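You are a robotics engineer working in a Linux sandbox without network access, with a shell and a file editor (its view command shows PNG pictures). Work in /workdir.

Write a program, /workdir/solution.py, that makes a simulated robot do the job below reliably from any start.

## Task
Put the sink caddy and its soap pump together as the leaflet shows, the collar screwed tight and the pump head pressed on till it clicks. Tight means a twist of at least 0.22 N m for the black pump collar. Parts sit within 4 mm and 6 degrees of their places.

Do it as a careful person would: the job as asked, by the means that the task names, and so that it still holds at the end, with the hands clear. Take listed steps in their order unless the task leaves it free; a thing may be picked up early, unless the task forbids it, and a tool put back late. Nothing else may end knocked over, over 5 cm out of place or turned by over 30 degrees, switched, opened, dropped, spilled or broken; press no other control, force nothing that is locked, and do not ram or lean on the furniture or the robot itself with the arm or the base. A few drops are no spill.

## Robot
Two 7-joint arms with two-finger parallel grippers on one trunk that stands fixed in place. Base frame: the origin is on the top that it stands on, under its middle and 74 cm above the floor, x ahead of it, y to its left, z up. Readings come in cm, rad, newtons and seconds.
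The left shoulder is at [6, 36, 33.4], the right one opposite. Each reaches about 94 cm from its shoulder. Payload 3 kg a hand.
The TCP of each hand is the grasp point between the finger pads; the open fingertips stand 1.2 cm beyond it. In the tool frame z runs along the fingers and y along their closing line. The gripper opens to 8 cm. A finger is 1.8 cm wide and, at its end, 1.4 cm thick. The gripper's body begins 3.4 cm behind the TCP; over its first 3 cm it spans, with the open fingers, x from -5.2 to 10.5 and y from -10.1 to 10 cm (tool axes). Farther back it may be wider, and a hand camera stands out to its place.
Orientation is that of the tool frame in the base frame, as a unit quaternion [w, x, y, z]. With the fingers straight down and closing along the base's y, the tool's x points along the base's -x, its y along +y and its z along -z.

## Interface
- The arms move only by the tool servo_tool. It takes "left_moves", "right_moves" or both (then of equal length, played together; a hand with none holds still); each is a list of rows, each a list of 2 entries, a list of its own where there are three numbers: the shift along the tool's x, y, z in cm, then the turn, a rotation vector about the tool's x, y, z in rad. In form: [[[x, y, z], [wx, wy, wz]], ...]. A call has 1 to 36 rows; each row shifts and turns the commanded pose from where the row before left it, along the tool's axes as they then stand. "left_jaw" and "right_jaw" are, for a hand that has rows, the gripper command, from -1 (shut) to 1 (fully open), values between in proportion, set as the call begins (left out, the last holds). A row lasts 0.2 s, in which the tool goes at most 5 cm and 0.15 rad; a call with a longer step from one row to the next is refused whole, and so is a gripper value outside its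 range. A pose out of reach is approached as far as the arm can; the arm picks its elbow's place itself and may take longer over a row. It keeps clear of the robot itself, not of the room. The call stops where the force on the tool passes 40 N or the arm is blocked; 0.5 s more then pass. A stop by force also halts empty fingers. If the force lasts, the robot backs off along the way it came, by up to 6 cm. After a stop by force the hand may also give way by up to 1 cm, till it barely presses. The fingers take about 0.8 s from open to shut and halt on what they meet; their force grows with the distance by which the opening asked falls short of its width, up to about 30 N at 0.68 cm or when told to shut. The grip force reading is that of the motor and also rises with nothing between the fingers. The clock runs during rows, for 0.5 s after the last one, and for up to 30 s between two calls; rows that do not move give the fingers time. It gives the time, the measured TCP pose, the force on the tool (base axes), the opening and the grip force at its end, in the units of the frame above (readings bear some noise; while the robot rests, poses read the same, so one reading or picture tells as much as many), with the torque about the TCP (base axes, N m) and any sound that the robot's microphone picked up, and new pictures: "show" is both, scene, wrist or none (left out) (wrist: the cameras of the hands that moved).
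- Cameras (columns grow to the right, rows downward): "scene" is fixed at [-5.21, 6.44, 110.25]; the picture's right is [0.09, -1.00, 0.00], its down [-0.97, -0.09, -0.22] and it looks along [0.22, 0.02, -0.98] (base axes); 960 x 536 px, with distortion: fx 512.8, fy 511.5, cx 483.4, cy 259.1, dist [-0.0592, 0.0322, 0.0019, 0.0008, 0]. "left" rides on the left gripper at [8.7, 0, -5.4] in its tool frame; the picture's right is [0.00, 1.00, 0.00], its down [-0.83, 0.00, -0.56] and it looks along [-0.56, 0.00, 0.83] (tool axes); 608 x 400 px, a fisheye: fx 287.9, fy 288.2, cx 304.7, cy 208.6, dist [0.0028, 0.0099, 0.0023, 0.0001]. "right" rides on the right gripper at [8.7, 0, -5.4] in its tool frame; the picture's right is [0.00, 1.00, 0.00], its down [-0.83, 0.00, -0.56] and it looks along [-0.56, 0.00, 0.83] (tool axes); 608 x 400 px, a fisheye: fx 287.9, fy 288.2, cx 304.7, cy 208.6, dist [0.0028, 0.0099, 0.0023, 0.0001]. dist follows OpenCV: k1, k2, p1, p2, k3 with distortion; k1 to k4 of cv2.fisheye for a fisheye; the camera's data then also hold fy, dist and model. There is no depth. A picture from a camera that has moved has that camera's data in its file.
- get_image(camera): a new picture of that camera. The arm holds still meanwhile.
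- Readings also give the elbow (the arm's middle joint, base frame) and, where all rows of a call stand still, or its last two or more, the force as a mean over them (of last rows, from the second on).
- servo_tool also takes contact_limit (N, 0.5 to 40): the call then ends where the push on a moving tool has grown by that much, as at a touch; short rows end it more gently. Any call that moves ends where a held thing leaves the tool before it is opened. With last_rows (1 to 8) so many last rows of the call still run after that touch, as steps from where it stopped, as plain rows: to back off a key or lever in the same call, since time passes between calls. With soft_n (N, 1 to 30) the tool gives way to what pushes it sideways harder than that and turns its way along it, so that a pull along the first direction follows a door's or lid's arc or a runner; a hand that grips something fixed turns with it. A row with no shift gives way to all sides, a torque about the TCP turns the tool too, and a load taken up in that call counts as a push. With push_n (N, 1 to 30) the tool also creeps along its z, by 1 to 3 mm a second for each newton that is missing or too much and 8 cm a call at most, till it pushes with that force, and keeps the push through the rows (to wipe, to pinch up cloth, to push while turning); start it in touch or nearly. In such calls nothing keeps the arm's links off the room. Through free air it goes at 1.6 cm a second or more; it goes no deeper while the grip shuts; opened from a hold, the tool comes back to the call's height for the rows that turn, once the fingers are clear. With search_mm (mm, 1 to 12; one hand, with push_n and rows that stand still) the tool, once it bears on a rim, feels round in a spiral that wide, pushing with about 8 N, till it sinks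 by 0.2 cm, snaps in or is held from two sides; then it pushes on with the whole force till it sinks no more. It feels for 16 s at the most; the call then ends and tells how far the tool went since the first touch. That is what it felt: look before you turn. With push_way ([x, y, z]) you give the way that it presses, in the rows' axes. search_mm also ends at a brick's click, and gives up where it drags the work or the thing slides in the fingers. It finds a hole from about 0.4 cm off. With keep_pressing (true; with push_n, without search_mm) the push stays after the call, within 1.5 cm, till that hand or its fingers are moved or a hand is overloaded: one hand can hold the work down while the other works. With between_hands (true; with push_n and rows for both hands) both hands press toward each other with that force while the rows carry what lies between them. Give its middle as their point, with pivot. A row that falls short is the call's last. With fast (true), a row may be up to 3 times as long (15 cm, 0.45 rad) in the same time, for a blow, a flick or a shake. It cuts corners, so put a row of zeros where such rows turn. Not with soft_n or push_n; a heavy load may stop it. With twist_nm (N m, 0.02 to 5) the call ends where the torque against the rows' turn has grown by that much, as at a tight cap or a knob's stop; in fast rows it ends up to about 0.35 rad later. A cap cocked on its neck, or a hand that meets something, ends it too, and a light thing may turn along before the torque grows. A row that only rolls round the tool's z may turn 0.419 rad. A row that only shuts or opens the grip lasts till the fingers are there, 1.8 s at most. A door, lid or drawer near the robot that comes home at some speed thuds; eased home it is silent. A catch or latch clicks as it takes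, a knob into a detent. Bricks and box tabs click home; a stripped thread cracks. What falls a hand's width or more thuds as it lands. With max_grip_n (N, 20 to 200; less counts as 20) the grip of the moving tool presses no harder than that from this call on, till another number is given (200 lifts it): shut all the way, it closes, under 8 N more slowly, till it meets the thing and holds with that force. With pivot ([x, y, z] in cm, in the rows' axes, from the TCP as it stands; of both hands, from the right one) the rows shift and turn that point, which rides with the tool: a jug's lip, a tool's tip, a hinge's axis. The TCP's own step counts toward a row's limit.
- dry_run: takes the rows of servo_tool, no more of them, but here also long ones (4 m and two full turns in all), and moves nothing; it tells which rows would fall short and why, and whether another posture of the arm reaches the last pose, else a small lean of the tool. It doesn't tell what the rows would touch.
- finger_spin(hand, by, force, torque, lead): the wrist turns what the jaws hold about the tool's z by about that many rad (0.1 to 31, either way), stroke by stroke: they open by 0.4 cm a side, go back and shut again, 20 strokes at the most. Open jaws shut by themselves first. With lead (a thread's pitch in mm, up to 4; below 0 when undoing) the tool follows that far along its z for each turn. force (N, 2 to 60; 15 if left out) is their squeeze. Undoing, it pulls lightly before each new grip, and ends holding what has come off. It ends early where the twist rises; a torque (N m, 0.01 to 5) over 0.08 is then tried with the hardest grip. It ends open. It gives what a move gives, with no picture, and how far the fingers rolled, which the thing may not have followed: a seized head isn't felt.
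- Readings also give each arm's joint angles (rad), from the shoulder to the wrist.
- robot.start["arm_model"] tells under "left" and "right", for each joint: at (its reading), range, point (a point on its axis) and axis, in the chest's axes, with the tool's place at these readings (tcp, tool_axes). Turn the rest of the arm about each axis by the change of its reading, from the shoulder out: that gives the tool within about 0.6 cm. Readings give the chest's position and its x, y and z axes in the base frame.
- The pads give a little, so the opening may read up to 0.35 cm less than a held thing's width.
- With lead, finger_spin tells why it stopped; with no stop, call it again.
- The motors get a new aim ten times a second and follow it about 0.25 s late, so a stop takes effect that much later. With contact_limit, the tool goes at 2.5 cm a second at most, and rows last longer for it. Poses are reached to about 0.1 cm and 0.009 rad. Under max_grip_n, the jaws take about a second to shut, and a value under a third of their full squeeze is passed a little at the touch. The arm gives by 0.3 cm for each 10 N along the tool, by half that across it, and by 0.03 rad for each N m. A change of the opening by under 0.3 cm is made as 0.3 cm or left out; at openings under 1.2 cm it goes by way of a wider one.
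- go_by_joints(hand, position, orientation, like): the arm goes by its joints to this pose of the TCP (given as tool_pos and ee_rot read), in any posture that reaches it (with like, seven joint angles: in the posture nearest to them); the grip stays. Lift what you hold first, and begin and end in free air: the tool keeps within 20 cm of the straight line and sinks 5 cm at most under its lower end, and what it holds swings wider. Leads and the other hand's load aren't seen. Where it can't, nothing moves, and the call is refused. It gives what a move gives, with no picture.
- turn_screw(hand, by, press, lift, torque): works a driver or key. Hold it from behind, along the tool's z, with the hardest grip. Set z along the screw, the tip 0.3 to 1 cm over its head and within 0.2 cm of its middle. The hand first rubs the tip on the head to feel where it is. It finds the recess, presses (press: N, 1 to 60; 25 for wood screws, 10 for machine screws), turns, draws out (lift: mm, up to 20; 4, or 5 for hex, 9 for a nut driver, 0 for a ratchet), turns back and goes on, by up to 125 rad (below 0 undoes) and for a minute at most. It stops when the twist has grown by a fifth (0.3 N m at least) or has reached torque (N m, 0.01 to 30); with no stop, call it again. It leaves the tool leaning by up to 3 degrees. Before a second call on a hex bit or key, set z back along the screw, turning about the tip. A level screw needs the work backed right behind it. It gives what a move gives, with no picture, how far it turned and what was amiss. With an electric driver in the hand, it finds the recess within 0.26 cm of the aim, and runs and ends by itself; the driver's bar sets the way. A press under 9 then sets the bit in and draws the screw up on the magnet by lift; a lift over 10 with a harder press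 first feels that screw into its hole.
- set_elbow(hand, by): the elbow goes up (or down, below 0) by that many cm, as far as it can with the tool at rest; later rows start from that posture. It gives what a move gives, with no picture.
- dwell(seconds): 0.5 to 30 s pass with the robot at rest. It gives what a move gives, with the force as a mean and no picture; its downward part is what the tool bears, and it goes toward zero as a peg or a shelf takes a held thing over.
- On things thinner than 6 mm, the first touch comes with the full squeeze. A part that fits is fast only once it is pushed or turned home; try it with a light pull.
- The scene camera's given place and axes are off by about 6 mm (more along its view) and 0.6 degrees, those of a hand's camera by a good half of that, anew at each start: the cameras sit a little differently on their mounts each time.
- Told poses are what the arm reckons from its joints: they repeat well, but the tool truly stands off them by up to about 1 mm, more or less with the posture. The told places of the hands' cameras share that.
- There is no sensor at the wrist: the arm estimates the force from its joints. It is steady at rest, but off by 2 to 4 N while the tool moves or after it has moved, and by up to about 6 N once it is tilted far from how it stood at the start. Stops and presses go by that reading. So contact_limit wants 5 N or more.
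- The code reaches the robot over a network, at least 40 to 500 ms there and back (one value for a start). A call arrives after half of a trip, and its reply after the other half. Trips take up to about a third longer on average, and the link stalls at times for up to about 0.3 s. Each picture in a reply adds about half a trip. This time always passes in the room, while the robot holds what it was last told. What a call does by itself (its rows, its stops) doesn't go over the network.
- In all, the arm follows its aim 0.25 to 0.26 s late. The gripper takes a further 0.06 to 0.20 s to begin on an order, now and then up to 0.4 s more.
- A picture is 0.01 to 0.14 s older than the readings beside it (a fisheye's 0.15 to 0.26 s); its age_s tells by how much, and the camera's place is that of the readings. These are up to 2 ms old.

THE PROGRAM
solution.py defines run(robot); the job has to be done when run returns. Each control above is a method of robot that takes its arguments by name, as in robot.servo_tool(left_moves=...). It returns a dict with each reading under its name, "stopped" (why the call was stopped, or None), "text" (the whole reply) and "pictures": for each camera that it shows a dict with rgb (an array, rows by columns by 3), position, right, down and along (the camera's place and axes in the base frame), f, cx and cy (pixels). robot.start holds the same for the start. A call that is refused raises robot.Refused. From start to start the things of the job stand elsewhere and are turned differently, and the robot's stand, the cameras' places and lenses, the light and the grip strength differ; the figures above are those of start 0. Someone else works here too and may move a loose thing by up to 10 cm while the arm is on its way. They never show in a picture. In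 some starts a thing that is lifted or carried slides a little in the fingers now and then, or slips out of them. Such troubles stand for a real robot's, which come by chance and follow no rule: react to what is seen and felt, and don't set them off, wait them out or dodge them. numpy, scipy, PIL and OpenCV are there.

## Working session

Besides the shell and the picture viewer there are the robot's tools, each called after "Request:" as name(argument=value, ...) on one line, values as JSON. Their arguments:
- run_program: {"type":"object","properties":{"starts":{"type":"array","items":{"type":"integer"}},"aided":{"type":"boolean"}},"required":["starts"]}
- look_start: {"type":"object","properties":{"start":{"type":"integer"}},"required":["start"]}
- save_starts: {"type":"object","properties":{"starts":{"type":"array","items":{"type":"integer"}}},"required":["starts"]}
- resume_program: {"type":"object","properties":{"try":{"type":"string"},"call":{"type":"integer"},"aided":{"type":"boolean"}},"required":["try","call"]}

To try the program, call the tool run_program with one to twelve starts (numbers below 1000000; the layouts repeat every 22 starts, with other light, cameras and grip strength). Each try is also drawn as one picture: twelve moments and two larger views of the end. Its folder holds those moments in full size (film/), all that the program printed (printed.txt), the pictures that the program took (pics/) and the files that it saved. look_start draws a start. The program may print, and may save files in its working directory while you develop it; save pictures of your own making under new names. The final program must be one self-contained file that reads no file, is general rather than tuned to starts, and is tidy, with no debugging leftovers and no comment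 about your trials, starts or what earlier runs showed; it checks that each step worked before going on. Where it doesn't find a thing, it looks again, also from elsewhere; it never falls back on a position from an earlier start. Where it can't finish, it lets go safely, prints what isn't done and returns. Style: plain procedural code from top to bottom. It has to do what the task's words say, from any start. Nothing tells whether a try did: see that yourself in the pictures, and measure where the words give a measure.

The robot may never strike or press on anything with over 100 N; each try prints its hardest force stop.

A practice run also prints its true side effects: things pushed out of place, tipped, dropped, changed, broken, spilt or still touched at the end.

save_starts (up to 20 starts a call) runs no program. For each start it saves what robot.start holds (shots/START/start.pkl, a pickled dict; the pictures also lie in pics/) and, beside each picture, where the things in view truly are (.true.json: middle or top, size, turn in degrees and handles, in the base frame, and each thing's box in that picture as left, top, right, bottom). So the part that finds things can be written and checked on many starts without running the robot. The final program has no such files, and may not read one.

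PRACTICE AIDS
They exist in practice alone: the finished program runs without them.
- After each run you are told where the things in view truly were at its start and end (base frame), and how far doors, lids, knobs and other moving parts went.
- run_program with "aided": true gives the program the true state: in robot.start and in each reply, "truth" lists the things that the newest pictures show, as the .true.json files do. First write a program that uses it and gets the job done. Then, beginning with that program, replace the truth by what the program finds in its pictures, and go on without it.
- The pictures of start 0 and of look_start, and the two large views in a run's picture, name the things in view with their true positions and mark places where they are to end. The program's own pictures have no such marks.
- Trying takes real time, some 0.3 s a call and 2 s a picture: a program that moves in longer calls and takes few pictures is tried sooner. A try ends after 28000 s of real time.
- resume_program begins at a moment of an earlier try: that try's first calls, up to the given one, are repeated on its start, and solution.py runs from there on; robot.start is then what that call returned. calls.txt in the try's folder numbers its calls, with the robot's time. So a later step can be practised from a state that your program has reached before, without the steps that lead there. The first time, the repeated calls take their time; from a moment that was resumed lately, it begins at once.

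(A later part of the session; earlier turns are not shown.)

```bash
cd /workdir; cat src/90_steps*; cat dev/main.py dev/harness.py
```

```text
# ---------------------------------------------------------------- the steps

def tighten_collar(collar):
    """Screw the collar down till the twist rises; one that binds before it is down is undone a little first."""
    for attempt in range(4):
        place = place_of('collar')
        lowest = place[2, 3] + 2.65
        spot = [*collar.pose[:2, 3] * 0.5 + place[:2, 3] * 0.5, max(collar.pose[2, 3] + 2.3, lowest)]
        hand = come_down(plan_touch(np.array([[shift(spot) @ fingers_down(yaw * DEG)] for yaw in range(0, 360, 30)]), 5.5, 'collar'))
        park(OTHER[hand])
        tight = False
        for by in [-3.0] * (attempt > 0 and collar.pose[2, 3] > place[2, 3] + 0.35) + [6.3] * 6:
            take_in(world.robot.finger_spin(hand=hand, by=by, force=20, torque=0.3, lead=3.0 * np.sign(by)))
            world.aims[hand] = tool_now(hand)
            note('spin', tool_now(hand)[:3, 3], gap_now(hand), dev_text())  # DEV
            tight = by > 0 and 'rose to the torque' in world.reply['text']
            if tight:
                break
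            if tool_now(hand)[2, 3] < lowest:
                servo(hand, [shift(Z * (lowest - tool_now(hand)[2, 3])) @ tool_now(hand)])
        set_jaws(hand, 6)
        glide(hand, [shift(Z * BACK_OFF) @ tool_now(hand)])
        offset, angle = fit_at_place(collar)
        if tight and abs(offset[2]) < 0.3 and angle < 6 * DEG:
            return
        if np.linalg.norm(offset) > 2:
            break
    raise Trouble('the collar does not go tight')


def finish_head(head):
    """Press the head till it has clicked, and turn its spout to the front."""
    for _ in range(5):
        offset, _ = misfit(head)
        twist = turn_of(place_of('head') @ inverse(head.pose))[2]
        spot = moved(place_of('head'), Z * offset[2])
        if 'snap' not in world.heard and offset[2] > 0.15:
            hand = come_down(plan_touch(np.array([[shift(spot + Z * 4.1) @ fingers_down(yaw * DEG)] for yaw in range(0, 360, 45)]), 0, 'head'))
            servo(hand, [shift(-Z * 2.2) @ world.aims[hand]], 0.1, contact_limit=28)
            note('pressed', world.reply['stopped'], force_now(hand), world.heard)  # DEV
        elif abs(twist) > 3.5 * DEG:
            yaw = turn_of(head.pose)[2]
            hand = come_down(plan_touch(np.array([[shift(spot + Z * 1.8) @ fingers_down(yaw + side)] for side in (0, np.pi)]), 4.2, 'head'))
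            set_jaws(hand, 0)
            servo(hand, [turn_about(spot, Z * twist) @ world.aims[hand]], still=2)
            set_jaws(hand, 4.2)
        else:
            return
        glide(hand, [shift(Z * BACK_OFF) @ tool_now(hand)])
        if np.linalg.norm(fit_at_place(head)[0]) > 1.3:
            break
    raise Trouble('the head does not sit right')


def went_through(rail, gate):
    """Feed the rail's tip through a post's hole; if it pushes the post along instead, it is drawn back."""
    seat, post, observer = seat_of('rail'), world.things[gate.targets[0]], OTHER[rail.hand]
    before = world.aims[rail.hand]
    free = slide(rail, seat, gate.depth - 1.5)
    view, fits = take_view(observer), []
    for push in (0, 0.5, 1.0, 1.5):
        pushed = variant(post, pose=shift(seat.way * push) @ post.pose)
        hole = moved(pushed.pose, Z * D['oz'])
        adjust([pushed], [view], [loosen([pushed], 'pose', hole, [0.1, 0.15, 0.02, 0.02, 0.02, 0.002])], (3, 2, 1.5))
        fits.append((edge_support(pushed, [view])[0], (moved(pushed.pose, Z * D['oz']) - moved(post.pose, Z * D['oz'])) @ seat.way))
    dev_fit('through', [post], [view], None, np.array(fits).ravel())  # DEV
    if free and max(fits)[1] < 0.8:
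        return True
    servo(rail.hand, [shift(-seat.way * 0.6) @ before], 0.3)
    follow_base(glance(observer, middle_of(world.things['base']), from_bearing(0, 60), distances=(22, 28), ignore=['base']))
    return False


def set_in(thing):
    """Take the held thing to its seat and let it go there."""
    hand, name = thing.hand, thing.name
    postures = bring(thing, seat_of)
    for gate in gates_of(name):
        for attempt in range(3):
            line_up(thing, seat_of, gate, postures)
            seat = seat_of(name)
            earlies = np.arange(0, seat.early + 0.01, 0.1)
            tools = [shift(-seat.way * early) @ onto(thing, seat.pose) for early in earlies]
            early = earlies[np.argmax(np.minimum(hand_room(tools, min(8, thing.width + 1), around(hand)), 0.08))]
            world.heard = ''
            if went_through(thing, gate) if name == 'rail' else slide(thing, seat, 0.8 if name == 'head' else early):
                break
        else:
            servo(hand, [shift(-seat.way * (seat.depth + 2)) @ onto(thing, seat.pose)], 0.5)
            thing.awkward = name in world.doubts
            world.doubts.append(name)
            raise Trouble(f'the {name} does not go in')
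    if name == 'rail':
        slide(thing, seat, -POST_PLAY)
        for post in seat.on:
            world.things[post].pose = matched(world.things[post], place_of(post))
    if name == 'head':
        servo(hand, [shift(-Z * 0.55) @ onto(thing, seat.pose)], 0.08, contact_limit=22)
        note('pressed', world.reply['stopped'], force_now(hand), world.heard, pose_of(thing)[:3, 3] - seat.pose[:3, 3])  # DEV
        servo(hand, [onto(thing, seat.pose) if 'snap' in world.heard else tool_now(hand)], 0.2)
    let_go(thing)


def room_at(spots, tree):
    """How far these spots are from the tree's points, the walls and the robot."""
    feet = [[-1, 0]] + [world.arms[hand].point[0, :2] for hand in HANDS]
    return np.min([tree.query(spots)[0], wall_room(spots) - 8, (cdist(spots[:, :2], feet) - [9, 14, 14]).min(axis=1)], axis=0)


def free_patches(thing):
    """Two places near the front of the base where the table has room for the thing."""
    spots = world.origin + square(36, 2)
    spots = spots[on_table(spots)]
    worth = np.minimum(room_at(spots + Z * 0.5, obstacles([thing.name])), thing.shape.radius + 7)
    worth -= 0.15 * np.linalg.norm(spots - world.origin + X * 14, axis=1)
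    first = spots[worth.argmax()]
    return first, spots[np.argmax(worth - 100 * (np.linalg.norm(spots - first, axis=1) < 12))]


def spare_seats(thing):
    """Seats on the free table, for each way in which the thing can rest."""
    for spot in free_patches(thing):
        for lying, count in ways_to_rest(thing):
            for yaw in (0, 90, 45, 135, 180, 270)[:(1, 6, 4, 4, 1)[count]]:
                pose = shift(spot) @ turn(Z * yaw * DEG) @ lying @ shift(-thing.shape.weight)
                yield make_seat(shift(Z * 0.1) @ settle(thing, pose), 0, early=0.4)


def put_down(thing):
    """Lower the held thing onto the free table, however it sits in the fingers, and let it go."""
    hand = thing.hand
    tools = np.array([shift(spot + Z * 1.5) @ fingers_down(yaw * DEG) for spot in free_patches(thing) for yaw in range(0, 360, 45)])
    chains = np.stack([shift(Z * (2 * thing.shape.radius + 2)) @ tools, tools], axis=1)
    way = best_chain(hand, chains, np.where(hand_room(tools, 8, around(hand)) > 0.1, 0.0, np.inf), around(hand))
    if not np.isfinite(way.cost):
        raise Trouble(f'there is no room to put the {thing.name} down')
    make_way(hand, way.joints)
    travel(hand, way.chain[0], way.joints[0])
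    servo(hand, [way.chain[1]], 0.3, contact_limit=7)
    thing.belief = 0.0
    let_go(thing)


def plan_ahead(thing, without=None):
    """A plan to take the thing to its seat once all that comes before it is built, and another thing is out of the way."""
    things = world.things
    world.things = {name: other for name, other in things.items() if name != without}
    for name in ORDER[:ORDER.index(thing.name)]:
        if name not in world.built:
            world.things[name] = variant(things[name], hand=None, pose=place_of(name))
    plan = plan_move(thing, seat_of(thing.name), setting_hands(thing.name), 1)
    world.things = things
    return plan


def set_aside(thing):
    """Set the thing down on the table, so that it can be taken from there to its seat; False if there is no way to."""
    for seat in islice((seat for seat in spare_seats(thing) if plan_ahead(variant(thing, hand=None, pose=seat.pose))), 6):
        if thing.hand:
            chains, costs = place_options(thing, grip_of(thing), seat, make_scene([thing.name]))
            plan = np.isfinite(best_chain(thing.hand, chains, costs, around(thing.hand)).cost)
        else:
            plan = plan_move(thing, seat, hands_for(middle_of(thing)), 2, spare=True)
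        if plan:
            note('aside', thing.name, seat.pose[:3, 3], seat.pose[:3, 2])  # DEV
            if not thing.hand:
                pick(thing, plan)
            bring(thing, lambda _: seat)
            servo(thing.hand, [onto(thing, seat.pose)], 0.3, contact_limit=7)
            thing.belief = 0.0
            let_go(thing)
            return True
    return False


def shove(thing, enough):
    """Push the thing along to where it has more room, and where enough holds for it; False if there is no way to."""
    scene, points = make_scene([thing.name]), moved(thing.pose, thing.rough.cloud)
    low, high = points[:, 2].min(), points[:, 2].max()
    steps = np.array([turn(Z * bearing * DEG)[:3, 0] * far for bearing in range(0, 360, 20) for far in (4, 8, 12)])
    room = np.minimum(room_at(middle_of(thing) + steps, scene.others), thing.shape.radius + 7) - 0.1 * np.linalg.norm(steps, axis=1)
    for step in steps[np.argsort(-room)[:30]]:
        path, goal = points + Z * 0.45 + np.linspace(0, 1, 13)[:, None, None] * step, shift(step) @ thing.pose
        free = scene.all.query(path, distance_upper_bound=0.5)[0].min(axis=1)
        if free[1:].min() >= min(0.35, free[0]) and on_table(path[-1]).all() and enough(variant(thing, pose=settle(thing, goal))):
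            if push(thing, goal, unit(step), np.linalg.norm(step) + 0.5, low + 0.4, min(low + 1.1, high - 0.4)):
                thing.belief = 0.0
                return True
    return False


def ease(thing):
    """Make the thing easier to take, by the gentlest means that will do; but first look at it from near."""
    if not thing.checked:
        find(thing.name)
        return
    tree = cKDTree(moved(thing.pose, thing.rough.cloud))
    apart = {name: tree.query(middle_of(world.things[name]))[0] for name in ORDER[ORDER.index(thing.name) + 1:]}
    neighbours = [name for name in sorted(apart, key=apart.get) if apart[name] < 11]
    if not (any(plan_ahead(thing, name) and set_aside(located(name)) for name in neighbours)
            or set_aside(thing) or shove(thing, plan_ahead) or shove(thing, bool)
            or any(set_aside(located(name)) for name in neighbours)):
        thing.belief = 0.0
        raise Trouble(f'there is no way to grip the {thing.name}')


def located(name):
    return find(name) if world.things[name].belief < 0.25 else world.things[name]


def advance(thing):
    """Take the thing to its seat or, if that can't be done in one go, to where it is easier to take."""
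    if not thing.hand:
        thing = located(thing.name)
        plan = plan_move(thing, seat_of(thing.name), setting_hands(thing.name))
        note('plan', thing.name, plan and (plan.hand, round(plan.cost, 1), plan.grip.pose[:3, 3], plan.grip.pose[:3, 2], plan.pick.joints[0]))  # DEV
        if plan is None:
            return ease(thing)
        pick(thing, plan)
    if thing.belief > 0 and not thing.awkward:
        set_in(thing)
    elif thing.belief == 0 or not set_aside(thing):
        put_down(thing)


def free_up(name):
    """While the base is bare, move a thing off that could not be taken from beside it later; True if there is no need to."""
    offset = np.abs(moved(inverse(world.things['base'].pose), middle_of(world.things[name])))[:2] - [D['Bx'], D['By']]
    if offset.max() > 9 or plan_ahead(located(name)):
        return True
    ease(world.things[name])
    return False


def install(name):
    """Take the thing a step further; True once it is seen to be in its place, and fast there."""
    thing = world.things[name]
    if not in_place(thing):
        advance(thing)
        return False
    if name == 'collar':
        tighten_collar(thing)
    if name == 'head':
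        finish_head(thing)
    return True


def persist(work, name, tries):
    """Repeat the work on the thing till it is done, and go on after every trouble; False if it never is."""
    for _ in range(tries):
        try:
            for thing in [thing for hand in HANDS for thing in held_by(hand) if work is not install or thing.name != name]:
                put_down(thing)
            if work(name):
                return True
        except Trouble as trouble:
            print(f'{name}: {trouble}'[:90])
            note('TROUBLE', name, trouble)  # DEV
            recover()
    return False


def build():
    if not world.built:  # DEV
        dev_mark('free')  # DEV
    for name in ORDER[1:]:
        if world.built:  # DEV
            break  # DEV
        persist(free_up, name, 5)
    for name in ORDER:
        if name in world.built:  # DEV
            continue  # DEV
        dev_mark(name)  # DEV
        if not persist(install, name, 16):
            raise Trouble(f'the {name} does not get into its place')
        if name in PUMP[1:-1]:
            world.things[name].pose = matched(world.things[name], place_of(name))
        world.built.append(name)


def clear_hands():
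    """Set down whatever is still held, and take both hands away from the work."""
    for hand in sorted(HANDS, key=lambda hand: (bool(held_by(hand)), tool_now(hand)[2, 3])):
        for _ in range(4):
            try:
                for thing in held_by(hand):
                    put_down(thing)
                park(hand)
            except Trouble:
                recover()


def run(robot):
    wake(robot)
    try:
        take_stock()
        build()
        print('The caddy and its pump are put together.')
    except Trouble as trouble:
        print(f"Giving up, as {trouble}. Not done: {', '.join(name for name in ORDER if name not in world.built)}.")
    clear_hands()
_run,_take_stock,_wake,_install=run,take_stock,wake,install
try: MODE=json.load(open('/workdir/modes.json')).get(os.getcwd().split('start')[-1].split('_')[0],'')
except Exception: MODE=''
def wake(robot):
    DEV.resumed=dev_resume(robot)
    if not DEV.resumed:
        _wake(robot);DEV.truth=truth_list(robot.start.get('truth') or [])
def take_stock():
    if not DEV.resumed: _take_stock()
class Abort(Exception): pass
_note=note
DEV.ntrouble=0
def note(*a):
    _note(*a)
    if a[0] in('TROUBLE','search','plan') and world.reply['t']>json.load(open('/workdir/modes.json')).get('cap',1e9): raise Abort('too long')
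    if a[0]=='TROUBLE':
        DEV.ntrouble+=1
        if DEV.ntrouble>=int(json.load(open('/workdir/modes.json')).get('max',99)): raise Abort('too many troubles')
if MODE in('pump','caddy'): ORDER=PUMP if MODE=='pump' else CADDY
elif MODE: ORDER=tuple(MODE.split(','))
def run(robot):
    try:
        _run(Spy(robot))
    except Exception: _note(traceback.format_exc());print(traceback.format_exc()[-300:])
    import resource;note('END cpu %.0f rss %.0f'%(time.process_time(),resource.getrusage(0).ru_maxrss/1e3));print('t %.0f cpu %.0f calls %d'%(world.reply['t'],time.process_time(),DEV.calls))
import pickle, time, glob, os, json, traceback
np.set_printoptions(precision=2, suppress=True, linewidth=220)
DEV = Record(n=0, calls=0, t0=time.time(), truth={}, fits=0)
NAMES={'square soap bottle':'bottle','white pump barrel':'barrel','steel valve ball':'ball','pump spring':'spring','pump plunger':'plunger','square rail post':'post','steel cloth rail':'rail','slatted drip grid':'grid','scouring stone':'stone','orange brush cup':'cup','wooden palm brush':'brush','black pump collar':'collar','steel pump head':'head','caddy leaflet':'leaflet','blue pump board':'pump board','blue caddy board':'caddy board','green caddy base':'base'}
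def note(*a):
    a=[round(float(x),2) if isinstance(x,(float,np.floating)) else x for x in a]
    print('[%d t%.0f r%.0f]'%(DEV.calls,world.reply['t'],time.time()-DEV.t0),*a,file=open('log.txt','a'))
def dev_text():
    import re
    t=world.reply['text'];return ' | '.join(l for l in t.split('\n') if not re.match(r'(left_|right_|chest|t:|truth)',l))[:500]
class Spy:
    def __init__(s,robot): s.r=robot;s.Refused=robot.Refused;s.start=robot.start
    def __getattr__(s,k):
        f=getattr(s.r,k)
        def call(**kw):
            try: r=f(**kw)
            except s.Refused as e:
                note('REFUSED',k,str(e)[:100],kw.get('hand'),joints_now(kw.get('hand','left')),np.array(kw.get('like',[0])));raise
            DEV.calls+=1
            if r.get('truth'):
                new=truth_list(r['truth'])
                for n,t in new.items():
                    old=DEV.truth.get(n)
                    if old and n[:4]!='post' and n!=getattr(DEV,'step',0) and np.abs(np.subtract(old['centre'],t['centre'])).max()>0.45: note('MOVED',n,old['centre'],t['centre'],t['tilt'])
                DEV.truth.update(new)
            if r.get('stopped') and 'contact_limit' not in kw: note('STOP',k,r['stopped'][:150])
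            if 'leant' in r.get('text',''): note('LEANT',[l for l in r['text'].split('\n') if 'leant' in l])
            for key in r:
                if 'heard' in key and r[key]: note('SOUND',k,r[key])
            return r
        return call
def truth_list(truth):
    out={}
    for t in truth:
        n=NAMES.get(t['name'])
        if n=='post': n='post 2' if 'post 1' in out else 'post 1'
        if n: out[n]=t
    return out
def tr(*names):
    return ' '.join('%s=%s y%s t%s'%(n,DEV.truth[n]['centre'],DEV.truth[n]['yaw'],DEV.truth[n]['tilt']) for n in names if n in DEV.truth)
def truth_things(truth):
    out={}
    for n,t in truth.items():
        th=make_thing(n,np.eye(4))
        R=turn(Z*(t['yaw']+90)*DEG)
        if t['tilt']>60 and n!='ball': R=turn(Z*(t['yaw']+90)*DEG)@turn(-Y*np.pi/2)
        th.pose=shift(t['centre'])@R@shift(-th.shape.middle)
        out[n]=th
    return out
def slim(view):
    v=Record(**vars(view));v.image=np.clip(v.image,0,255).astype(np.uint8);v.slopes=v.colours=v.wide=None;return v
def things_state():
    return {n:{k:v for k,v in vars(t).items() if k not in('shape','rough')} for n,t in world.things.items()}
def dev_view(view):
    view.id=DEV.calls
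    pickle.dump(dict(view=slim(view),things=things_state(),mounts=world.mounts,truth=dict(DEV.truth)),open('w%04d.pkl'%DEV.calls,'wb'))
def dev_fit(tag,things,views,point=None,*extra,size=4.5):
    ims=[]
    for view in views[-3:]:
        c=moved(parent_pose(things[0],view)@things[0].pose,things[0].shape.middle) if point is None else point
        r=things[0].shape.radius+1 if point is None else size
        uv=project(view,c);h=int(np.clip(r/np.linalg.norm(camera_pose(view)[:3,3]-c)*290,24,199))
        x,y=np.clip(uv-h,0,[608-2*h,400-2*h]).astype(int);im=view.image[y:y+2*h,x:x+2*h].astype(np.float32);sc=400/(2*h)
        im=cv2.resize((np.clip(im/np.percentile(im,99.5),0,1)**0.8*255).astype(np.uint8),(400,400),interpolation=cv2.INTER_CUBIC)
        for t in things:
            s=outline(t,view,with_neighbours(things))
            if len(s[0]):
                for u,v in (project(view,moved(parent_pose(t,view)@t.pose,s[0]))-[x,y]+0.5)*sc-0.5: cv2.circle(im,(int(u*4),int(v*4)),4,(255,0,255) if t is things[0] else (0,255,255),-1,cv2.LINE_AA,2)
        ims.append(im[::-1,::-1])
    im=np.ascontiguousarray(np.hstack(ims));cv2.putText(im,'%d %s %s'%(DEV.calls,tag,things[0].name),(4,16),0,0.55,(255,255,0),2)
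    cv2.imwrite('f%04d_%s.jpg'%(DEV.calls,tag),im[...,::-1])
    note(tag,*['%s %s s%.2f'%(t.name,moved(pose_of(t),t.shape.middle),edge_support(t,views,things)[0])+(' lean%s'%(pose_of(t)[:2,2]/DEG)) for t in things],*extra,'TRUE',tr(*[t.name for t in things]))
def dev_mark(tag):
    DEV.step=tag
    w={k:v for k,v in vars(world).items() if k not in('robot','things','reply')}
    pickle.dump(dict(w=w,things=things_state(),reply={k:v for k,v in world.reply.items() if k!='pictures'},calls=DEV.calls,truth=DEV.truth,tag=tag),open('ck_%04d.pkl'%DEV.calls,'wb'))
    note('=== MARK',tag)
def dev_restore(file):
    c=pickle.load(open(file,'rb'));vars(world).update(c['w']);world.reply=c['reply'];DEV.calls=c['calls'];DEV.truth=c['truth']
    world.things={}
    for n,d in c['things'].items():
        world.things[n]=make_thing(n,d['pose']);vars(world.things[n]).update(d)
    return c['tag']
def dev_resume(robot):
    """True if this is a resumed try (state comes from /workdir/resume.txt)."""
    if 'arm_model' in robot.start and robot.start.get('t',0)==0: return None
    tag=dev_restore(open('/workdir/resume.txt').read().strip());world.robot=robot
    note('resumed',tag,robot.start.get('t'),world.reply['t'])
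    return tag
def truth_world():
    T=truth_things(DEV.truth)
    if 'pump board' not in T: T['pump board']=make_thing('pump board',T['barrel'].pose@shift(-8.5,7.2,-0.8))
    if 'caddy board' not in T: T['caddy board']=make_thing('caddy board',T['post 1'].pose@turn(-Z*np.pi/2)@shift(-9.5,-6.2,-1.0))
    if 'base' not in T:
        m=(T['pump board'].pose[:3,3]+T['caddy board'].pose[:3,3])/2-[2.8,0,0]
        T['base']=make_thing('base',shift(29 if m[0]<31.5 else 34,round((m[1]-0.8)/5)*5+0.8,0))
    world.things=T;b=T['base'].pose[:3,3];world.origin=b*[1,1,0]
def one_thread():
    import ctypes
    cv2.setNumThreads(1)
        lib=ctypes.CDLL(l)
        for n in ('openblas_set_num_threads','scipy_openblas_set_num_threads64_','scipy_openblas_set_num_threads','openblas_set_num_threads64_'):
            if hasattr(lib,n): getattr(lib,n)(1)
try: one_thread()
except Exception: pass
```

```bash
cd /workdir; cat src/40_see*; cat /tmp/m/ed1.py | head -30
```

```text
# ---------------------------------------------------------------- finding things

SURE = 0.45
BOARDS = ('pump board', 'caddy board')
FURNITURE = ('base', *BOARDS, 'leaflet')
LEVELS = {**{name: [(0, 0, D['Px'], D['Py'], BOARD_TOP)] for name in BOARDS},
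          'base': [(0, 0, D['Bx'], D['By'], BASE_TOP), (D['bx'], D['by'], D['bh'], D['bh'], 0.63),
                   (D['gx'], D['gy'], D['ghx'], D['ghy'], D['gz']), (D['cx'], D['cy'], 2.6, 2.6, 1.1)]}
# For each kind: the colour that gives it away, the height at which that shows, and the ways in which it can rest
# (how it is tipped, how it is rolled before that, and how many times it looks the same in a turn on the table).
LOOKS = {
    'base': ('green', 2.4, []), 'pump board': ('blue', 0.8, []), 'caddy board': ('blue', 0.8, []),
    'bottle': ('pale', 5, [(0, 0, 4), (90, 0, 1)]),
    'barrel': ('pale', 1.2, [(88, 0, 1)]),
    'ball': ('glint', 1.0, [(0, 0, 0)]),
    'spring': ('gold', 1.0, [(0, 0, 0), (90, 0, 2)]),
    'plunger': ('red', 0.6, [(0, 0, 0), (94, 0, 1)]),
    'collar': ('black', 1.8, [(0, 0, 0), (180, 0, 0), (90, 0, 1)]),
    'head': ('steel', 1.7, [(0, 0, 1), (180, 0, 1)]),
    'post': ('wood', 1.0, [(90, 0, 2)]),
    'rail': ('steel', 0.7, [(89, 0, 1)]),
    'cup': ('orange', 2.5, [(0, 0, 0), (180, 0, 0), (90, 0, 1)]),
    'grid': ('wood', 1.2, [(0, 0, 2), (180, 0, 2)]),
    'brush': ('wood', 3.5, [(0, 0, 0), (93, 0, 1)]),
    'stone': ('stone', 2.0, [(0, 0, 2), (90, 0, 2)])}


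def ways_to_rest(thing):
    return [(turn(Y * tip * DEG) @ turn(Z * roll * DEG), count) for tip, roll, count in LOOKS[thing.kind][2]]


def ground(points):
    """The height of the table, a board or the base under each point."""
    height = np.zeros(len(points))
    for name, levels in LEVELS.items():
        if name in world.things:
            local = moved(inverse(world.things[name].pose), points)[:, :2]
            for x, y, half_x, half_y, z in levels:
                height[(np.abs(local - [x, y]) < [half_x, half_y]).all(axis=1)] = z
    return height


def on_table(points):
    """Which points are over the free part of the table."""
    x, y = (points - world.origin)[:, :2].T
    feet = [([-1, 0], 9.5)] + [(world.arms[hand].point[0, :2] - [2, 0], 10.5) for hand in HANDS]
    free = np.all([np.linalg.norm(points[:, :2] - middle, axis=1) > radius for middle, radius in feet], axis=0)
    return free & (np.abs(y) < 58) & (x < 32) & (points[:, 0] > -3)


def square(reach, step):
    """Level offsets on a square grid."""
    line = np.linspace(-reach, reach, 2 * int(round(reach / step)) + 1)
    return np.stack(np.meshgrid(line, line, 0.0, indexing='ij'), axis=-1).reshape(-1, 3)


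def settle(thing, pose):
    """The pose in which the thing comes to rest when it is set down like this."""
    for reach in (0.36, 0.08, 0.015, 0.003):
        points = moved(pose, thing.shape.cloud)
        foot = np.append(moved(pose, thing.shape.weight)[:2], points[:, 2].min())
        points = points[points[:, 2] < foot[2] + 1.5]
        slopes = square(reach, reach / 4)
        lifts = (ground(points) - points[:, 2] - slopes @ (points - foot).T).max(axis=1)
        best = (lifts + 0.02 * np.linalg.norm(slopes, axis=1)).argmin()
        pose = shift(Z * lifts[best]) @ turn_about(foot, np.cross(slopes[best], Z)) @ pose
    return pose


def rests_near(thing, pose, reach):
    """The different rests that the thing finds when it is set down like this, give or take reach."""
    found, near = [], np.array([[0, 0, 0], X, -X, Y, -Y])
    spot = moved(pose, thing.shape.weight)
    for offset in near * reach if np.ptp(ground(spot + near * (reach + thing.shape.radius))) else near[:1]:
        rest = shift(-offset) @ settle(thing, shift(offset) @ pose)
        if all(abs(rest[2, 3] - other[2, 3]) > 0.3 or angle_between(rest[:3, 2], other[:3, 2]) > 0.1 for other in found):
            found.append(rest)
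    return found


def rest_poses(thing, spot):
    """For each way in which the thing may rest, its poses at about this spot."""
    step = np.clip(50 / thing.shape.radius, 3, 22)
    if thing.kind in FURNITURE:
        return [[shift(spot * [1, 1, 0]) @ turn(Z * yaw * DEG) @ shift(-thing.shape.middle * [1, 1, 0]) for yaw in np.arange(-7, 8) * step]]
    ways = []
    for lying, count in ways_to_rest(thing):
        ways.append([])
        for yaw in np.linspace(0, 360 / count, pieces(360 / count, step), endpoint=False) if count else [0]:
            pose = shift(spot) @ turn(Z * yaw * DEG) @ lying @ shift(-thing.shape.weight)
            ways[-1] += rests_near(thing, pose, 0.5 + thing.shape.radius / 4)
    return ways


def known_pixels(view, but):
    """The pixels that show things already found; of the boards and the base, only their edges."""
    mask = np.zeros(view.image.shape[:2], np.uint8)
    for thing in world.things.values():
        pose = parent_pose(thing, view) @ thing.pose
        if thing.name in LEVELS:
            for spot in project(view, moved(pose, thing.shape.edges[:, 0])).astype(int).tolist():
                cv2.circle(mask, spot, 3, 1, -1)
        elif thing.name != but:
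            spots = project(view, moved(pose, thing.rough.cloud))
            spots = spots[in_picture(view, spots, -30)].astype(np.int32)
            if len(spots):
                cv2.fillConvexPoly(mask, cv2.convexHull(spots), 1)
    return cv2.dilate(mask, np.ones((3, 3), np.uint8))


def hints(thing, views, centre, reach):
    """Places, the likeliest first, where the views show the thing's colour with edges that nothing known accounts for."""
    colour, height, _ = LOOKS[thing.kind]
    spots = square(reach, 0.5) + centre * [1, 1, 0]
    side, width = int(np.sqrt(len(spots))), 1.5 if colour == 'red' else min(thing.shape.radius * 0.8, 9)
    spots[:, 2] = ground(spots) + height
    total = weight = 0
    for view in views:
        evidence = blur(view.colours[colour], 1.5)
        if colour in ('pale', 'steel', 'wood', 'gold'):
            evidence *= blur(np.linalg.norm(stroke_map(view), axis=2), 2)
        where = project(view, spots)
        eye = camera_pose(view)[:3, 3]
        seen = in_picture(view, where) & (sample(known_pixels(view, thing.name), where) == 0)
        seen &= on_table(spots + (spots - eye) * (spots[:, 2] / np.maximum(eye[2] - spots[:, 2], 1))[:, None])
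        seen[seen] = ~behind_robot(spots[seen], eye, view)
        share = blur(seen.reshape(side, side), width)
        total += np.sqrt(blur((sample(evidence, where) * seen).reshape(side, side), width) * share)
        weight += share
    free = on_table(spots)
    for name, decoy in world.decoys:
        free &= (name != thing.name) | (np.linalg.norm((spots - decoy)[:, :2], axis=1) > 2)
    heat = total / (weight + 1) * free.reshape(side, side)
    peaks = np.flatnonzero((heat == cv2.dilate(heat, np.ones((7, 7), np.uint8))) & (heat > max(0.02, 0.3 * heat.max())))
    return spots[peaks[np.argsort(-heat.ravel()[peaks])]]


def painted(thing, view, blockers):
    """Points on the thing's faces that the view should show, their colours and their shares of the picture."""
    faces = thing.shape.faces[::1 + len(thing.shape.faces) // 150]
    points = moved(thing.pose, faces[:, :3])
    toward = unit(camera_pose(view)[:3, 3] - points)
    share = np.sum(toward @ thing.pose[:3, :3] * faces[:, 3:6], axis=1) * faces[:, 6]
    keep = np.flatnonzero(share > 0.2 * faces[:, 6])
    keep = keep[in_sight(points[keep] + 0.15 * toward[keep], view, blockers)]
    return points[keep], faces[keep, 7].astype(int), share[keep]


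def colour_share(thing, views, offsets, blockers):
    """How much of the thing has the right colour in the views, when it is shifted by each offset; its rarest colour counts most."""
    good, area = np.zeros((len(COLOURS), len(offsets))), np.zeros(len(COLOURS))
    for view in views:
        points, colours, share = painted(thing, view, blockers)
        for k in np.unique(colours):
            where = project(view, points[colours == k] + offsets[:, None])
            good[k] += sample(view.colours[COLOURS[k]], where) @ share[colours == k]
            area[k] += share[colours == k].sum()
    return (good[area > 0] / area[area > 0, None]).min(axis=0) if area.any() else good[0]


def stroke_share(thing, views, offsets, blockers):
    """How well the thing's outline follows the views' edges, when it is shifted by each offset."""
    good, length = np.zeros(len(offsets)), 40.0
    for view in views:
        place, span, _ = outline(variant(thing, shape=thing.rough), view, blockers)
        points = moved(thing.pose, place)
        stretch = (project(view, moved(thing.pose, place + span * 0.1)) - project(view, points)) * 10
        (u, v), size = unit(stretch).T, np.linalg.norm(stretch, axis=1)
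        arrows = sample(view.wide, project(view, points + offsets[:, None]))
        good += arrows[..., 0] @ ((v * v - u * u) * size) - arrows[..., 1] @ (2 * u * v * size)
        length += size.sum()
    return good / length


def prepare(thing, views):
    """Give the views the maps that a search for the thing needs."""
    for view in views:
        view.colours = {COLOURS[k]: colour_map(view, COLOURS[k]) for k in np.unique(thing.shape.faces[:, 7]).astype(int)}
        width = 1.8 + thing.shape.radius / 8
        view.wide = blur(stroke_map(view), width) * width * 1.5


def belief(thing, views):
    """From 0 to 1, how well the views bear out that the thing is where it is thought to be."""
    edges, colour = edge_support(thing, views)[0], colour_share(thing, views, np.zeros((1, 3)), with_neighbours([thing]))[0]
    return np.sqrt(edges) * colour * 1.3 if thing.kind == 'ball' else edges * np.sqrt(min(1, colour * (1 + 2 * (thing.kind == 'plunger'))))


def find_hole(post, views, lead=0):
    """Of the poses in which a post fills the same room, take the one that has its hole where the views show it."""
    flips = (0, np.pi) if abs(post.pose[2, 2]) < 0.7 else (0,)
    poses = [post.pose @ turn_about(post.shape.middle, Y * flip) @ turn(Z * roll) for flip in flips for roll in (0, np.pi / 2)]
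    scores = [(lambda share, length: (share - 0.3) * length)(*edge_support(variant(post, pose=pose), views)) for pose in poses]
    note('  hole', np.array(scores))  # DEV
    post.pose = poses[np.argmax(scores) * (max(scores) > scores[0] + lead)]


def fit_resting(thing, views, reaches):
    """Fit a thing that may rest aslant, then as it would come to rest there; the belief in the better fit is returned."""
    fits, starts = [], [thing.pose]
    if thing.kind not in FURNITURE:
        adjust([thing], views, [loosen_thing(thing, [0.7, 0.7, 0.2, 0.1, 0.1, 0.2])], reaches)
        fits.append((belief(thing, views) * 0.85, thing.pose))
        middle = moved(thing.pose, thing.shape.middle)
        starts = [shift((middle - moved(rest, thing.shape.middle)) * [1, 1, 0]) @ rest for rest in rests_near(thing, thing.pose, 0.6)
                  if angle_between(rest[:3, 2], thing.pose[:3, 2]) < 0.16 or thing.kind == 'ball']
    for thing.pose in starts:
        lean = 0.003 if np.abs(thing.pose[2, :3]).max() > 0.999 else 0.02
        adjust([thing], views, [loosen_thing(thing, [0.7, 0.7, 0.03, lean, lean, 0.1])], reaches)
        fits.append((belief(thing, views), thing.pose))
    best, thing.pose = max(fits, key=lambda entry: entry[0])
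    if thing.kind == 'post':
        find_hole(thing, views)
    return best


def overlaps(thing):
    """Whether the thing would stand inside one that is already found."""
    points = moved(thing.pose, thing.rough.cloud)
    others = obstacles([thing.name, *LEVELS])
    return np.mean(others.query(points, distance_upper_bound=0.4)[0] < 0.4) > 0.2


def best_views(views, spot, count):
    """Some views, from different sides, that show the spot from near."""
    around = spot + np.vstack([np.eye(3), -np.eye(3)[:2]]) * 1.5 + Z * 0.5
    rays = np.array([spot - camera_pose(view)[:3, 3] for view in views])
    worth = np.array([in_sight(around, view, world.things.values()).mean() * view.focal[0] for view in views])
    worth /= np.maximum(np.linalg.norm(rays, axis=1), 25)
    chosen = []
    while len(chosen) < count and worth.max() > 0.8:
        chosen.append(worth.argmax())
        worth *= np.minimum(1, 0.5 + angle_between(rays, rays[chosen[-1]]))
        worth[chosen] = 0
    return [views[k] for k in chosen]


def match_at(thing, views, ways, offsets):
    """Try the thing's poses, each shifted by these offsets; it is left in the best, and the belief in that is returned."""
    tries = []
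    for rank, poses in enumerate(ways):
        found = []
        for thing.pose in poses:
            blockers = with_neighbours([thing])
            scores = stroke_share(thing, views, offsets, blockers)
            found.append((scores.max(), scores, thing.pose))
        found.sort(key=lambda entry: -entry[0])
        for _, scores, thing.pose in found[:4]:
            top = np.argsort(-scores)[:16]
            scores = scores[top] * (0.2 + colour_share(thing, views[:2], offsets[top], blockers))
            tries.append((scores.max() * (0.88 if rank else 1), rank, shift(offsets[top[scores.argmax()]]) @ thing.pose))
    tries.sort(key=lambda entry: -entry[0])
    results, ranks = [(0.0, thing.pose)], []
    for score, rank, thing.pose in tries:
        if score > max(0.02 if thing.kind == 'ball' else 0.05, 0.7 * tries[0][0]) and ranks.count(rank) < 2:
            score = fit_resting(thing, views, (6, 4, 2.5, 1.5) if thing.shape.radius > 5 else (4, 2.5, 1.5))
            results.append((score * (0.88 if rank else 1) * (not overlaps(thing)), thing.pose))
            ranks.append(rank)
    best, thing.pose = max(results, key=lambda entry: entry[0])
    return best


def perches(kind):
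    """The poses in which the boards' holders keep a thing of this kind."""
    board, poses = {'barrel': ('pump board', [shift(D['ax'], D['ay'], BOARD_TOP)]),
                    'post': ('caddy board', [shift(9.5, y, 1) @ turn(Z * np.pi / 2) for y in (6.2, -0.2)]),
                    'rail': ('caddy board', [shift(-1.5 + side * 10.07, -8.1, 2.7) @ turn(-Y * side * np.pi / 2) for side in (1, -1)])
                    }.get(kind, (None, []))
    return [world.things[board].pose @ pose for pose in poses]


def search(name, views, centre, reach, guess=None):
    """Look for the thing in its holder and in the guessed pose, then within reach of the centre; the likeliest find is returned."""
    world.things.pop(name, None)
    thing = make_thing(name, shift(centre))
    prepare(thing, views)
    finds = [(0.0, thing.pose)]

    def likeliest():
        return max(finds, key=lambda entry: entry[0])

    for thing.pose in perches(thing.kind):
        chosen = best_views(views, middle_of(thing), 4)
        if chosen and not overlaps(thing) and np.abs(middle_of(thing) - centre)[:2].max() < reach + 1:
            adjust([thing], chosen, [loosen_thing(thing, [0.2, 0.2, 0.03, 0.01, 0.01, 0.02])], (4, 2.5, 1.5))
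            finds.append((belief(thing, chosen) * 1.15, thing.pose))
            note('  perch', name, finds[-1][0], middle_of(thing), len(chosen))  # DEV
    if guess is not None and likeliest()[0] < SURE:
        thing.pose = guess
        chosen = best_views(views, middle_of(thing), 4)
        finds.append((fit_resting(thing, chosen, (6, 4, 2.5, 1.5)) * 0.9 if chosen else 0.0, thing.pose))
    span = 0.7 + thing.shape.radius * (0.75 if name in ('bottle', *FURNITURE) else 0.5)
    for spot in hints(thing, views, centre, reach)[:6] if likeliest()[0] < SURE else []:
        chosen = best_views(views, spot, 4)
        if chosen and likeliest()[0] < SURE:
            finds.append((match_at(thing, chosen, rest_poses(thing, spot), square(span, 0.28 + span / 30)), thing.pose))
            note('  try', name, spot, finds[-1][0], middle_of(thing), len(chosen))  # DEV
    thing.belief, thing.pose = likeliest()
    note('search', name, thing.belief, middle_of(thing), angle_between(thing.pose[:3, 2], Z) / DEG, 'TRUE', tr(name))  # DEV
    return thing
import re
def sub(f,a,b,n=1):
    p='/workdir/src/'+f;s=open(p).read()
    assert s.count(a)>=1,(f,a)
    assert n==0 or s.count(a)==n,(f,a,s.count(a))
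    open(p,'w').write(s.replace(a,b))
def subdef(f,name,new):
    p='/workdir/src/'+f;s=open(p).read()
    m=re.search(r'^def '+name+r'\(.*?(?=^def |^[A-Z#]|\Z)',s,re.S|re.M);assert m,name
    tail='\n\n\n' if m.end()<len(s) else '\n'
    open(p,'w').write(s[:m.start()]+(new.strip('\n')+tail if new else '')+s[m.end():])
```

```bash
cd /workdir; cat dev/lg.sh; dev/lg.sh runs/020_start101 'MARK|TROUBLE|pushed|aside|after|MOVED|STOP' 210 | head -60; echo; dev/lg.sh runs/020_start100 'MARK|TROUBLE|pushed|aside|MOVED|STOP' 200 | head -40
```

```text
#!/bin/bash
# lg.sh DIR [pattern] : compact log
grep -a -E "${2:-.}" /workdir/runs/$1/log.txt | sed -E 's/array|np.float64//g; s/ +/ /g; s/\[ /[/g; s/ \]/]/g; s/ r[0-9]+\]/]/; s/, /,/g' | cut -c1-${3:-230}
grep: /workdir/runs/runs/020_start101/log.txt: No such file or directory
grep: /workdir/runs/runs/020_start100/log.txt: No such file or directory
```

```bash
cd /workdir; dev/lg.sh 020_start101 'MARK|TROUBLE|pushed|aside|after|MOVED|STOP' 250 | head -60; echo; dev/lg.sh 020_start100 'MARK|TROUBLE|pushed|aside|MOVED|STOP' 200 | head -40
```

```text
[38 t55] === MARK free
[38 t55] === MARK post 1
[64 t140] after post 1 [37.8 0.33 6.88] s0.75 lean[0.28 0.15] 0.72 [0.73 0.67] [0.03 -0.01 0.07] 0.01 TRUE post 1=[37.8,0.3,6.9] y90.0 t0
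[64 t140] === MARK post 2
[93 t184] after post 2 [37.79 -15.66 6.85] s0.80 lean[0.03 -0.28] 0.8 [0.78 0.73] [-0.05 -0.07 0.03] 0.02 TRUE post 2=[37.8,-15.7,6.9] y90.0 t0
[93 t184] === MARK rail
[106 t217] aside stone [17.97 -4.16 0.1] [0. 0. 1.]
[116 t240] MOVED stone [25.5,-35.6,2.1] [25.6,-35.5,7.1] 0
[118 t242] MOVED stone [25.5,-35.6,7.1] [44.7,-25.7,19.3] 12
[119 t245] MOVED stone [44.7,-25.7,19.3] [44.6,-16.3,22.5] 16
[120 t248] MOVED stone [44.6,-16.3,22.5] [27.9,-19.6,24.3] 27
[121 t250] MOVED stone [27.9,-19.6,24.3] [18.0,-4.2,4.4] 0
[124 t254] MOVED stone [18.0,-4.2,4.5] [17.9,-4.2,1.4] 1
[174 t344] after rail [37.81 -7.68 11.98] s0.66 lean[0.29 -57.29] 0.63 [0.71 0.21 0.19 0.11 0.65] [-0.03 0.35 0.03] 0.0 TRUE rail=[37.8,-7.8,12.0] y0.0 t90
[174 t344] === MARK grid
[205 t398] after grid [31.16 -3.58 3.07] s0.69 lean[0.21 -0.42] 0.67 [0.24 0.43 0.44 0.65 0.61 0.51 0.17] [-0.94 -0.19 0.61] 0.02 TRUE grid=[31.2,-3.6,3.1] y91.0 t0
[210 t420] pushed grid right 0 [1. 0. -0.] 2.0 [0. -0.17 -0.98] None [0. 0.5 0.6] [-0.06 0.02 -0.06]
[219 t443] pushed grid left 0 [-0. 1. -0.] 1.0 [0.12 -0.12 -0.98] None [-0.5 -2.3 1.9] [-0.02 -0.01 0.01]
[225 t453] after grid [31.85 -3.39 3.04] s0.51 lean[5.9 3.71] 0.49 [0.43 0.55 0.56 0.44 0.38 0.32 0.49] [-0.42 -0.05 0.57] 0.12 TRUE grid=[32.1,-3.5,3.1] y90.0 t8
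[230 t471] pushed grid left 0 [1. 0. -0.] 2.0 [-0. 0.17 -0.98] None [-2.4 -0.8 1.8] [-0.07 0.03 -0.02]
[235 t483] pushed grid left 0 [-0. 1. -0.] 1.0 [0.12 -0.12 -0.98] None [-0.7 -1.6 2.4] [-0.05 -0.06 0.]
[240 t491] after grid [32.27 -3.4 2.45] s0.69 lean[-0.19 -0.04] 0.67 [0.71 0.66 0.46 0.37 0.33 0.26 0.65] [0.02 -0.04 -0.02] 0.0 TRUE grid=[32.2,-3.4,2.5] y90.0 t0
[240 t491] === MARK cup
[268 t544] after cup [32.19 -12.98 3.07] s0.84 lean[0.2 0.02] 0.56 [0.56 0.52] [-0.06 -0.04 0.03] 0.0 TRUE cup=[32.1,-13.0,3.1] y-78.0 t0
[268 t544] === MARK stone
[306 t628] after stone [32.02 -3.48 4.48] s0.73 lean[0.15 -0.39] 0.7 [0.71 0.65 0.38] [-0.08 -0.09 0.05] 0.08 TRUE stone=[32.1,-3.5,4.5] y-95.0 t0
[306 t628] === MARK brush
[334 t676] after brush [32.16 -12.99 5.13] s0.70 lean[0.17 -0.02] 0.68 [0.68 0.62] [0.07 0.03 0.09] 0.0 TRUE brush=[32.1,-13.0,5.2] y-111.0 t0

[38 t60] === MARK free
[38 t60] === MARK bottle
[62 t126] === MARK barrel
[86 t168] === MARK ball
[113 t208] === MARK spring
[141 t260] === MARK plunger
[169 t299] === MARK collar
[203 t440] STOP finger_spin the twist at the wrist rose to the torque asked for
[210 t466] === MARK head
[225 t506] aside head [18.73 2.77 0.1] [0. 0. 1.]
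```

```bash
cd /workdir; dev/lg.sh 020_start96 '.' 220 | tail -40; echo; dev/lg.sh 020_start94 'MARK|TROUBLE|STOP|REFUSED|watch|MOVED' 240 | tail -24
```

```text
[274 t732] no glance: no free way for the left arm
[274 t732] watch left 5.0 [28.51 37.48 14.09] [0.05 -0.1 0.1 2.78 -0.28 1.22 -0.19]
[274 t732] no glance: no free way for the left arm
[274 t732] watch left 5.0 [29.84 40.14 13.35] [-0.27 -0.04 -0.1 2.74 0.3 1.2 0.19]
[274 t732] no glance: no free way for the left arm
[274 t732] watch left 5.25 [28.79 52.13 14.09] [-0.6 0.07 0.02 2.56 -0.05 1.3 -0.03]
[274 t732] no glance: no free way for the left arm
[274 t732] TROUBLE head no free way for the left arm
[276 t760] plan head None
[276 t760] watch left 5.43 [24.59 50.35 20.87] [-0.55 -0.45 -0.07 2.83 -0.08 1.28 -3.19]
[276 t760] no glance: no free way for the left arm
[276 t760] watch left 5.43 [32.36 51.16 16.56] [-0.44 -0.22 0.1 2.79 -0.45 0.98 -0.53]
[276 t760] no glance: no free way for the left arm
[276 t760] watch left 5.74 [34.92 39.21 13.18] [-0.01 -0.02 0.2 2.73 -0.64 1.1 -0.36]
[276 t760] no glance: no free way for the left arm
[276 t760] watch left 5.65 [25.94 56.57 16.01] [-0.68 -0.1 0.18 2.71 -0.54 1.2 -0.39]
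[276 t760] no glance: no free way for the left arm
[276 t760] watch left 5.7 [26.1 32.97 15.87] [0.05 -0.2 -0.06 2.82 0.17 1.29 0.14]
[276 t760] no glance: no free way for the left arm
[276 t760] watch left 5.5 [33.71 47.72 16.43] [-0.48 -0.16 -0.05 2.72 0.28 1.07 0.32]
[276 t760] no glance: no free way for the left arm
[276 t760] TROUBLE head no free way for the left arm
[278 t792] Traceback (most recent call last):
 File "solution.py",line 2609,in run
 _run(Spy(robot))
 ~~~~^^^^^^^^^^^^
 File "solution.py",line 2470,in run
 build()
 ~~~~~^^
 File "solution.py",line 2447,in build
 if not persist(install,name,16):
 ~~~~~~~^^^^^^^^^^^^^^^^^^^
 File "solution.py",line 2427,in persist
 if work(name):
 ~~~~^^^^^^
 File "solution.py",line 2410,in install
 thing = world.things[name]
 ~~~~~~~~~~~~^^^^^^
KeyError: 'head'
[278 t792] END cpu 232 rss 391

[24 t40] watch right 5.2 [40.21 -35.87 25.85] [0. -0.38 -0. 2.63 0. 1.15 0.]
[26 t43] watch right 5.25 [42.32 -28.09 23.93] [0.21 -0.4 -0. 2.75 -0. 0.79 -0.31]
[28 t46] watch right 5.43 [39.71 -30.14 19.8] [0.25 -0.13 0.04 2.56 -0.25 1.19 -0.34]
[30 t48] watch right 5.7 [34.36 -11.93 18.96] [0.64 -0.28 0.07 2.8 0.03 0.62 -0.89]
[33 t52] watch right 5.45 [32.17 -4.87 20.18] [0.83 -0.12 -0.03 2.55 0.24 0.91 0.64]
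[35 t56] watch right 5.85 [36.95 8.9 19.41] [0.97 0.18 -0. 2.22 0. 0.74 0.97]
[38 t62] watch left 4.42 [45.76 32.87 20.08] [-0.09 -0.23 0.17 2.71 0.06 0.66 -2.85]
[40 t96] watch left 5.66 [41.15 17.24 20.48] [0.49 -0.24 0. 2.7 0. 0.67 0.49]
[42 t103] watch left 8.02 [38.72 38.27 20.08] [-0.25 -0.47 0.21 2.92 0.15 0.69 -1.74]
[44 t109] watch left 4.2 [42.6 32.78 20.97] [-0.02 -0.23 0.05 2.64 0.18 0.97 -2.71]
[46 t113] watch left 5.45 [38.6 17.74 18.27] [0.41 -0.25 0.11 2.8 0.05 0.6 0.21]
[49 t120] === MARK free
[49 t120] === MARK post 1
[64 t152] watch left 5.74 [42.79 18.66 16.15] [0.45 -0.06 -0.14 2.66 0.85 0.71 -2.23]
[77 t172] === MARK post 2
[90 t194] watch left 5.91 [42.68 2.2 20.17] [0.58 0.05 0. 2.46 1.22 0.79 -2.23]
[106 t232] === MARK rail
[116 t252] REFUSED go_by_joints it found no way there; nothing moved right [-1.67 0.55 1.29 2.72 2.45 -0.46 -2.86] [-0.95 0.12 0.99 2.34 1.55 0.36 -2.4]
[117 t255] REFUSED go_by_joints it found no way there; nothing moved right [-1.5 0.46 1.22 2.62 2.26 -0.28 -2.77] [-0.95 0.12 0.99 2.34 1.55 0.36 -2.4]
[118 t255] STOP servo_tool stopped in row 6 (right hand): the held thing left the tool; the commanded pose is now the measured one
[118 t258] TROUBLE rail the right arm was stopped (stopped in row 6 (right hand): the held thing left the tool; the commanded pose is now the measured one)
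[125 t270] watch right 4.43 [60.37 -48.9 19.92] [-0.23 0.21 0. 2.17 -0. 0.76 -2.33]
[126 t270] STOP go_by_joints stopped (right hand): the force on the tool passed its limit at 40 N (the readings are from after the stop); the commanded pose is now the measured on
[126 t274] TROUBLE rail the right arm was stopped (stopped (right hand): the force on the tool passed its limit at 40 N (the readings are from after the stop); the commanded pose is now the measured one)
```

```bash
cd /workdir; dev/lg.sh 020_start94 '.' 260 | awk '/\[106 t232\]/,0' | head -50; sed -n '112,135p' runs/020_start94/calls.txt | cut -c1-330; ls runs/020_start94 | head -5; ls runs/020_start94/film
```

```text
[106 t232] base [33.93 -4.08 1.15] 0.08 0.73 0.77 2845.66 base=[34.0,-4.2,1.2] y-90.0 t0
[106 t232] after post 2 [37.81 -15.67 6.89] s0.66 lean[-0.01 -0.14] 0.63 [0.63 0.58] [-0.03 -0.07 0.05] 0.01 TRUE post 2=[37.8,0.3,6.9] y90.0 t0
[106 t232] === MARK rail
[106 t232] plan rail ('right',(7.2),([0.5 ,0. ,19.45]),([-1.,0.,-0.]),([-1.77,0.52,1.32,2.68,2.57,-0.51,-3.05]))
[110 t243] confirm rail [36.43 -43.27 2.66] s0.76 lean[-57.27 1.67] 0.71 0.58 [0. 0.76 0.66] TRUE rail=[36.3,-43.2,2.7] y-92.0 t90
[112 t246] confirm rail [36.38 -43.27 2.69] s0.71 lean[-57.27 1.56] 0.64 0.58 [0. 0.71 0.6] TRUE rail=[36.3,-43.2,2.7] y-92.0 t90
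[114 t250] gripped rail 1.67 1.75 [0.7 -0.2 0.5]
[116 t252] in hand rail 0.67 ((0.67),([0.05,0.05,-0.15]),-1) ((0.57),([0.05,0.04,-0.24]),-1)
[116 t252] REFUSED go_by_joints it found no way there; nothing moved right [-1.67 0.55 1.29 2.72 2.45 -0.46 -2.86] [-0.95 0.12 0.99 2.34 1.55 0.36 -2.4]
[117 t255] REFUSED go_by_joints it found no way there; nothing moved right [-1.5 0.46 1.22 2.62 2.26 -0.28 -2.77] [-0.95 0.12 0.99 2.34 1.55 0.36 -2.4]
[118 t255] STOP servo_tool stopped in row 6 (right hand): the held thing left the tool; the commanded pose is now the measured one
[118 t255] SOUND servo_tool thud
[118 t258] TROUBLE rail the right arm was stopped (stopped in row 6 (right hand): the held thing left the tool; the commanded pose is now the measured one)
[125 t270] watch right 4.43 [60.37 -48.9 19.92] [-0.23 0.21 0. 2.17 -0. 0.76 -2.33]
[126 t270] STOP go_by_joints stopped (right hand): the force on the tool passed its limit at 40 N (the readings are from after the stop); the commanded pose is now the measured on
[126 t274] no glance: the right arm was stopped (stopped (right hand): the force on the tool passed its limit at 40 N (the readings are from after the stop); the commanded pose is now the measured one)
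[126 t274] TROUBLE rail the right arm was stopped (stopped (right hand): the force on the tool passed its limit at 40 N (the readings are from after the stop); the commanded pose is now the measured one)
[129 t278] Traceback (most recent call last):
 File "solution.py",line 2609,in run
 _run(Spy(robot))
 ~~~~^^^^^^^^^^^^
 File "solution.py",line 2470,in run
 build()
 ~~~~~^^
 File "solution.py",line 2447,in build
 if not persist(install,name,16):
 ~~~~~~~^^^^^^^^^^^^^^^^^^^
 File "solution.py",line 2427,in persist
 if work(name):
 ~~~~^^^^^^
 File "solution.py",line 2410,in install
 thing = world.things[name]
 ~~~~~~~~~~~~^^^^^^
KeyError: 'rail'
[129 t278] END cpu 86 rss 345
112 246.5 s get_image
113 249.1 s servo_tool
114 250.3 s servo_tool
115 252.3 s servo_tool
116 252.5 s get_image
117 255.2 s servo_tool
118 257.7 s servo_tool
119 258.8 s servo_tool
120 259.8 s servo_tool
121 261.2 s servo_tool
122 263.9 s servo_tool
123 264.9 s servo_tool
124 268.5 s go_by_joints
125 270.5 s servo_tool
126 273.6 s go_by_joints
127 274.5 s servo_tool
128 275.5 s servo_tool
129 278.4 s servo_tool
calls.txt
ck_0049.pkl
ck_0077.pkl
ck_0106.pkl
f0052_confirm.jpg
00_0s.png
01_12s.png
02_31s.png
03_43s.png
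04_62s.png
05_103s.png
06_129s.png
07_145s.png
08_177s.png
09_198s.png
10_252s.png
11_278s.png
```

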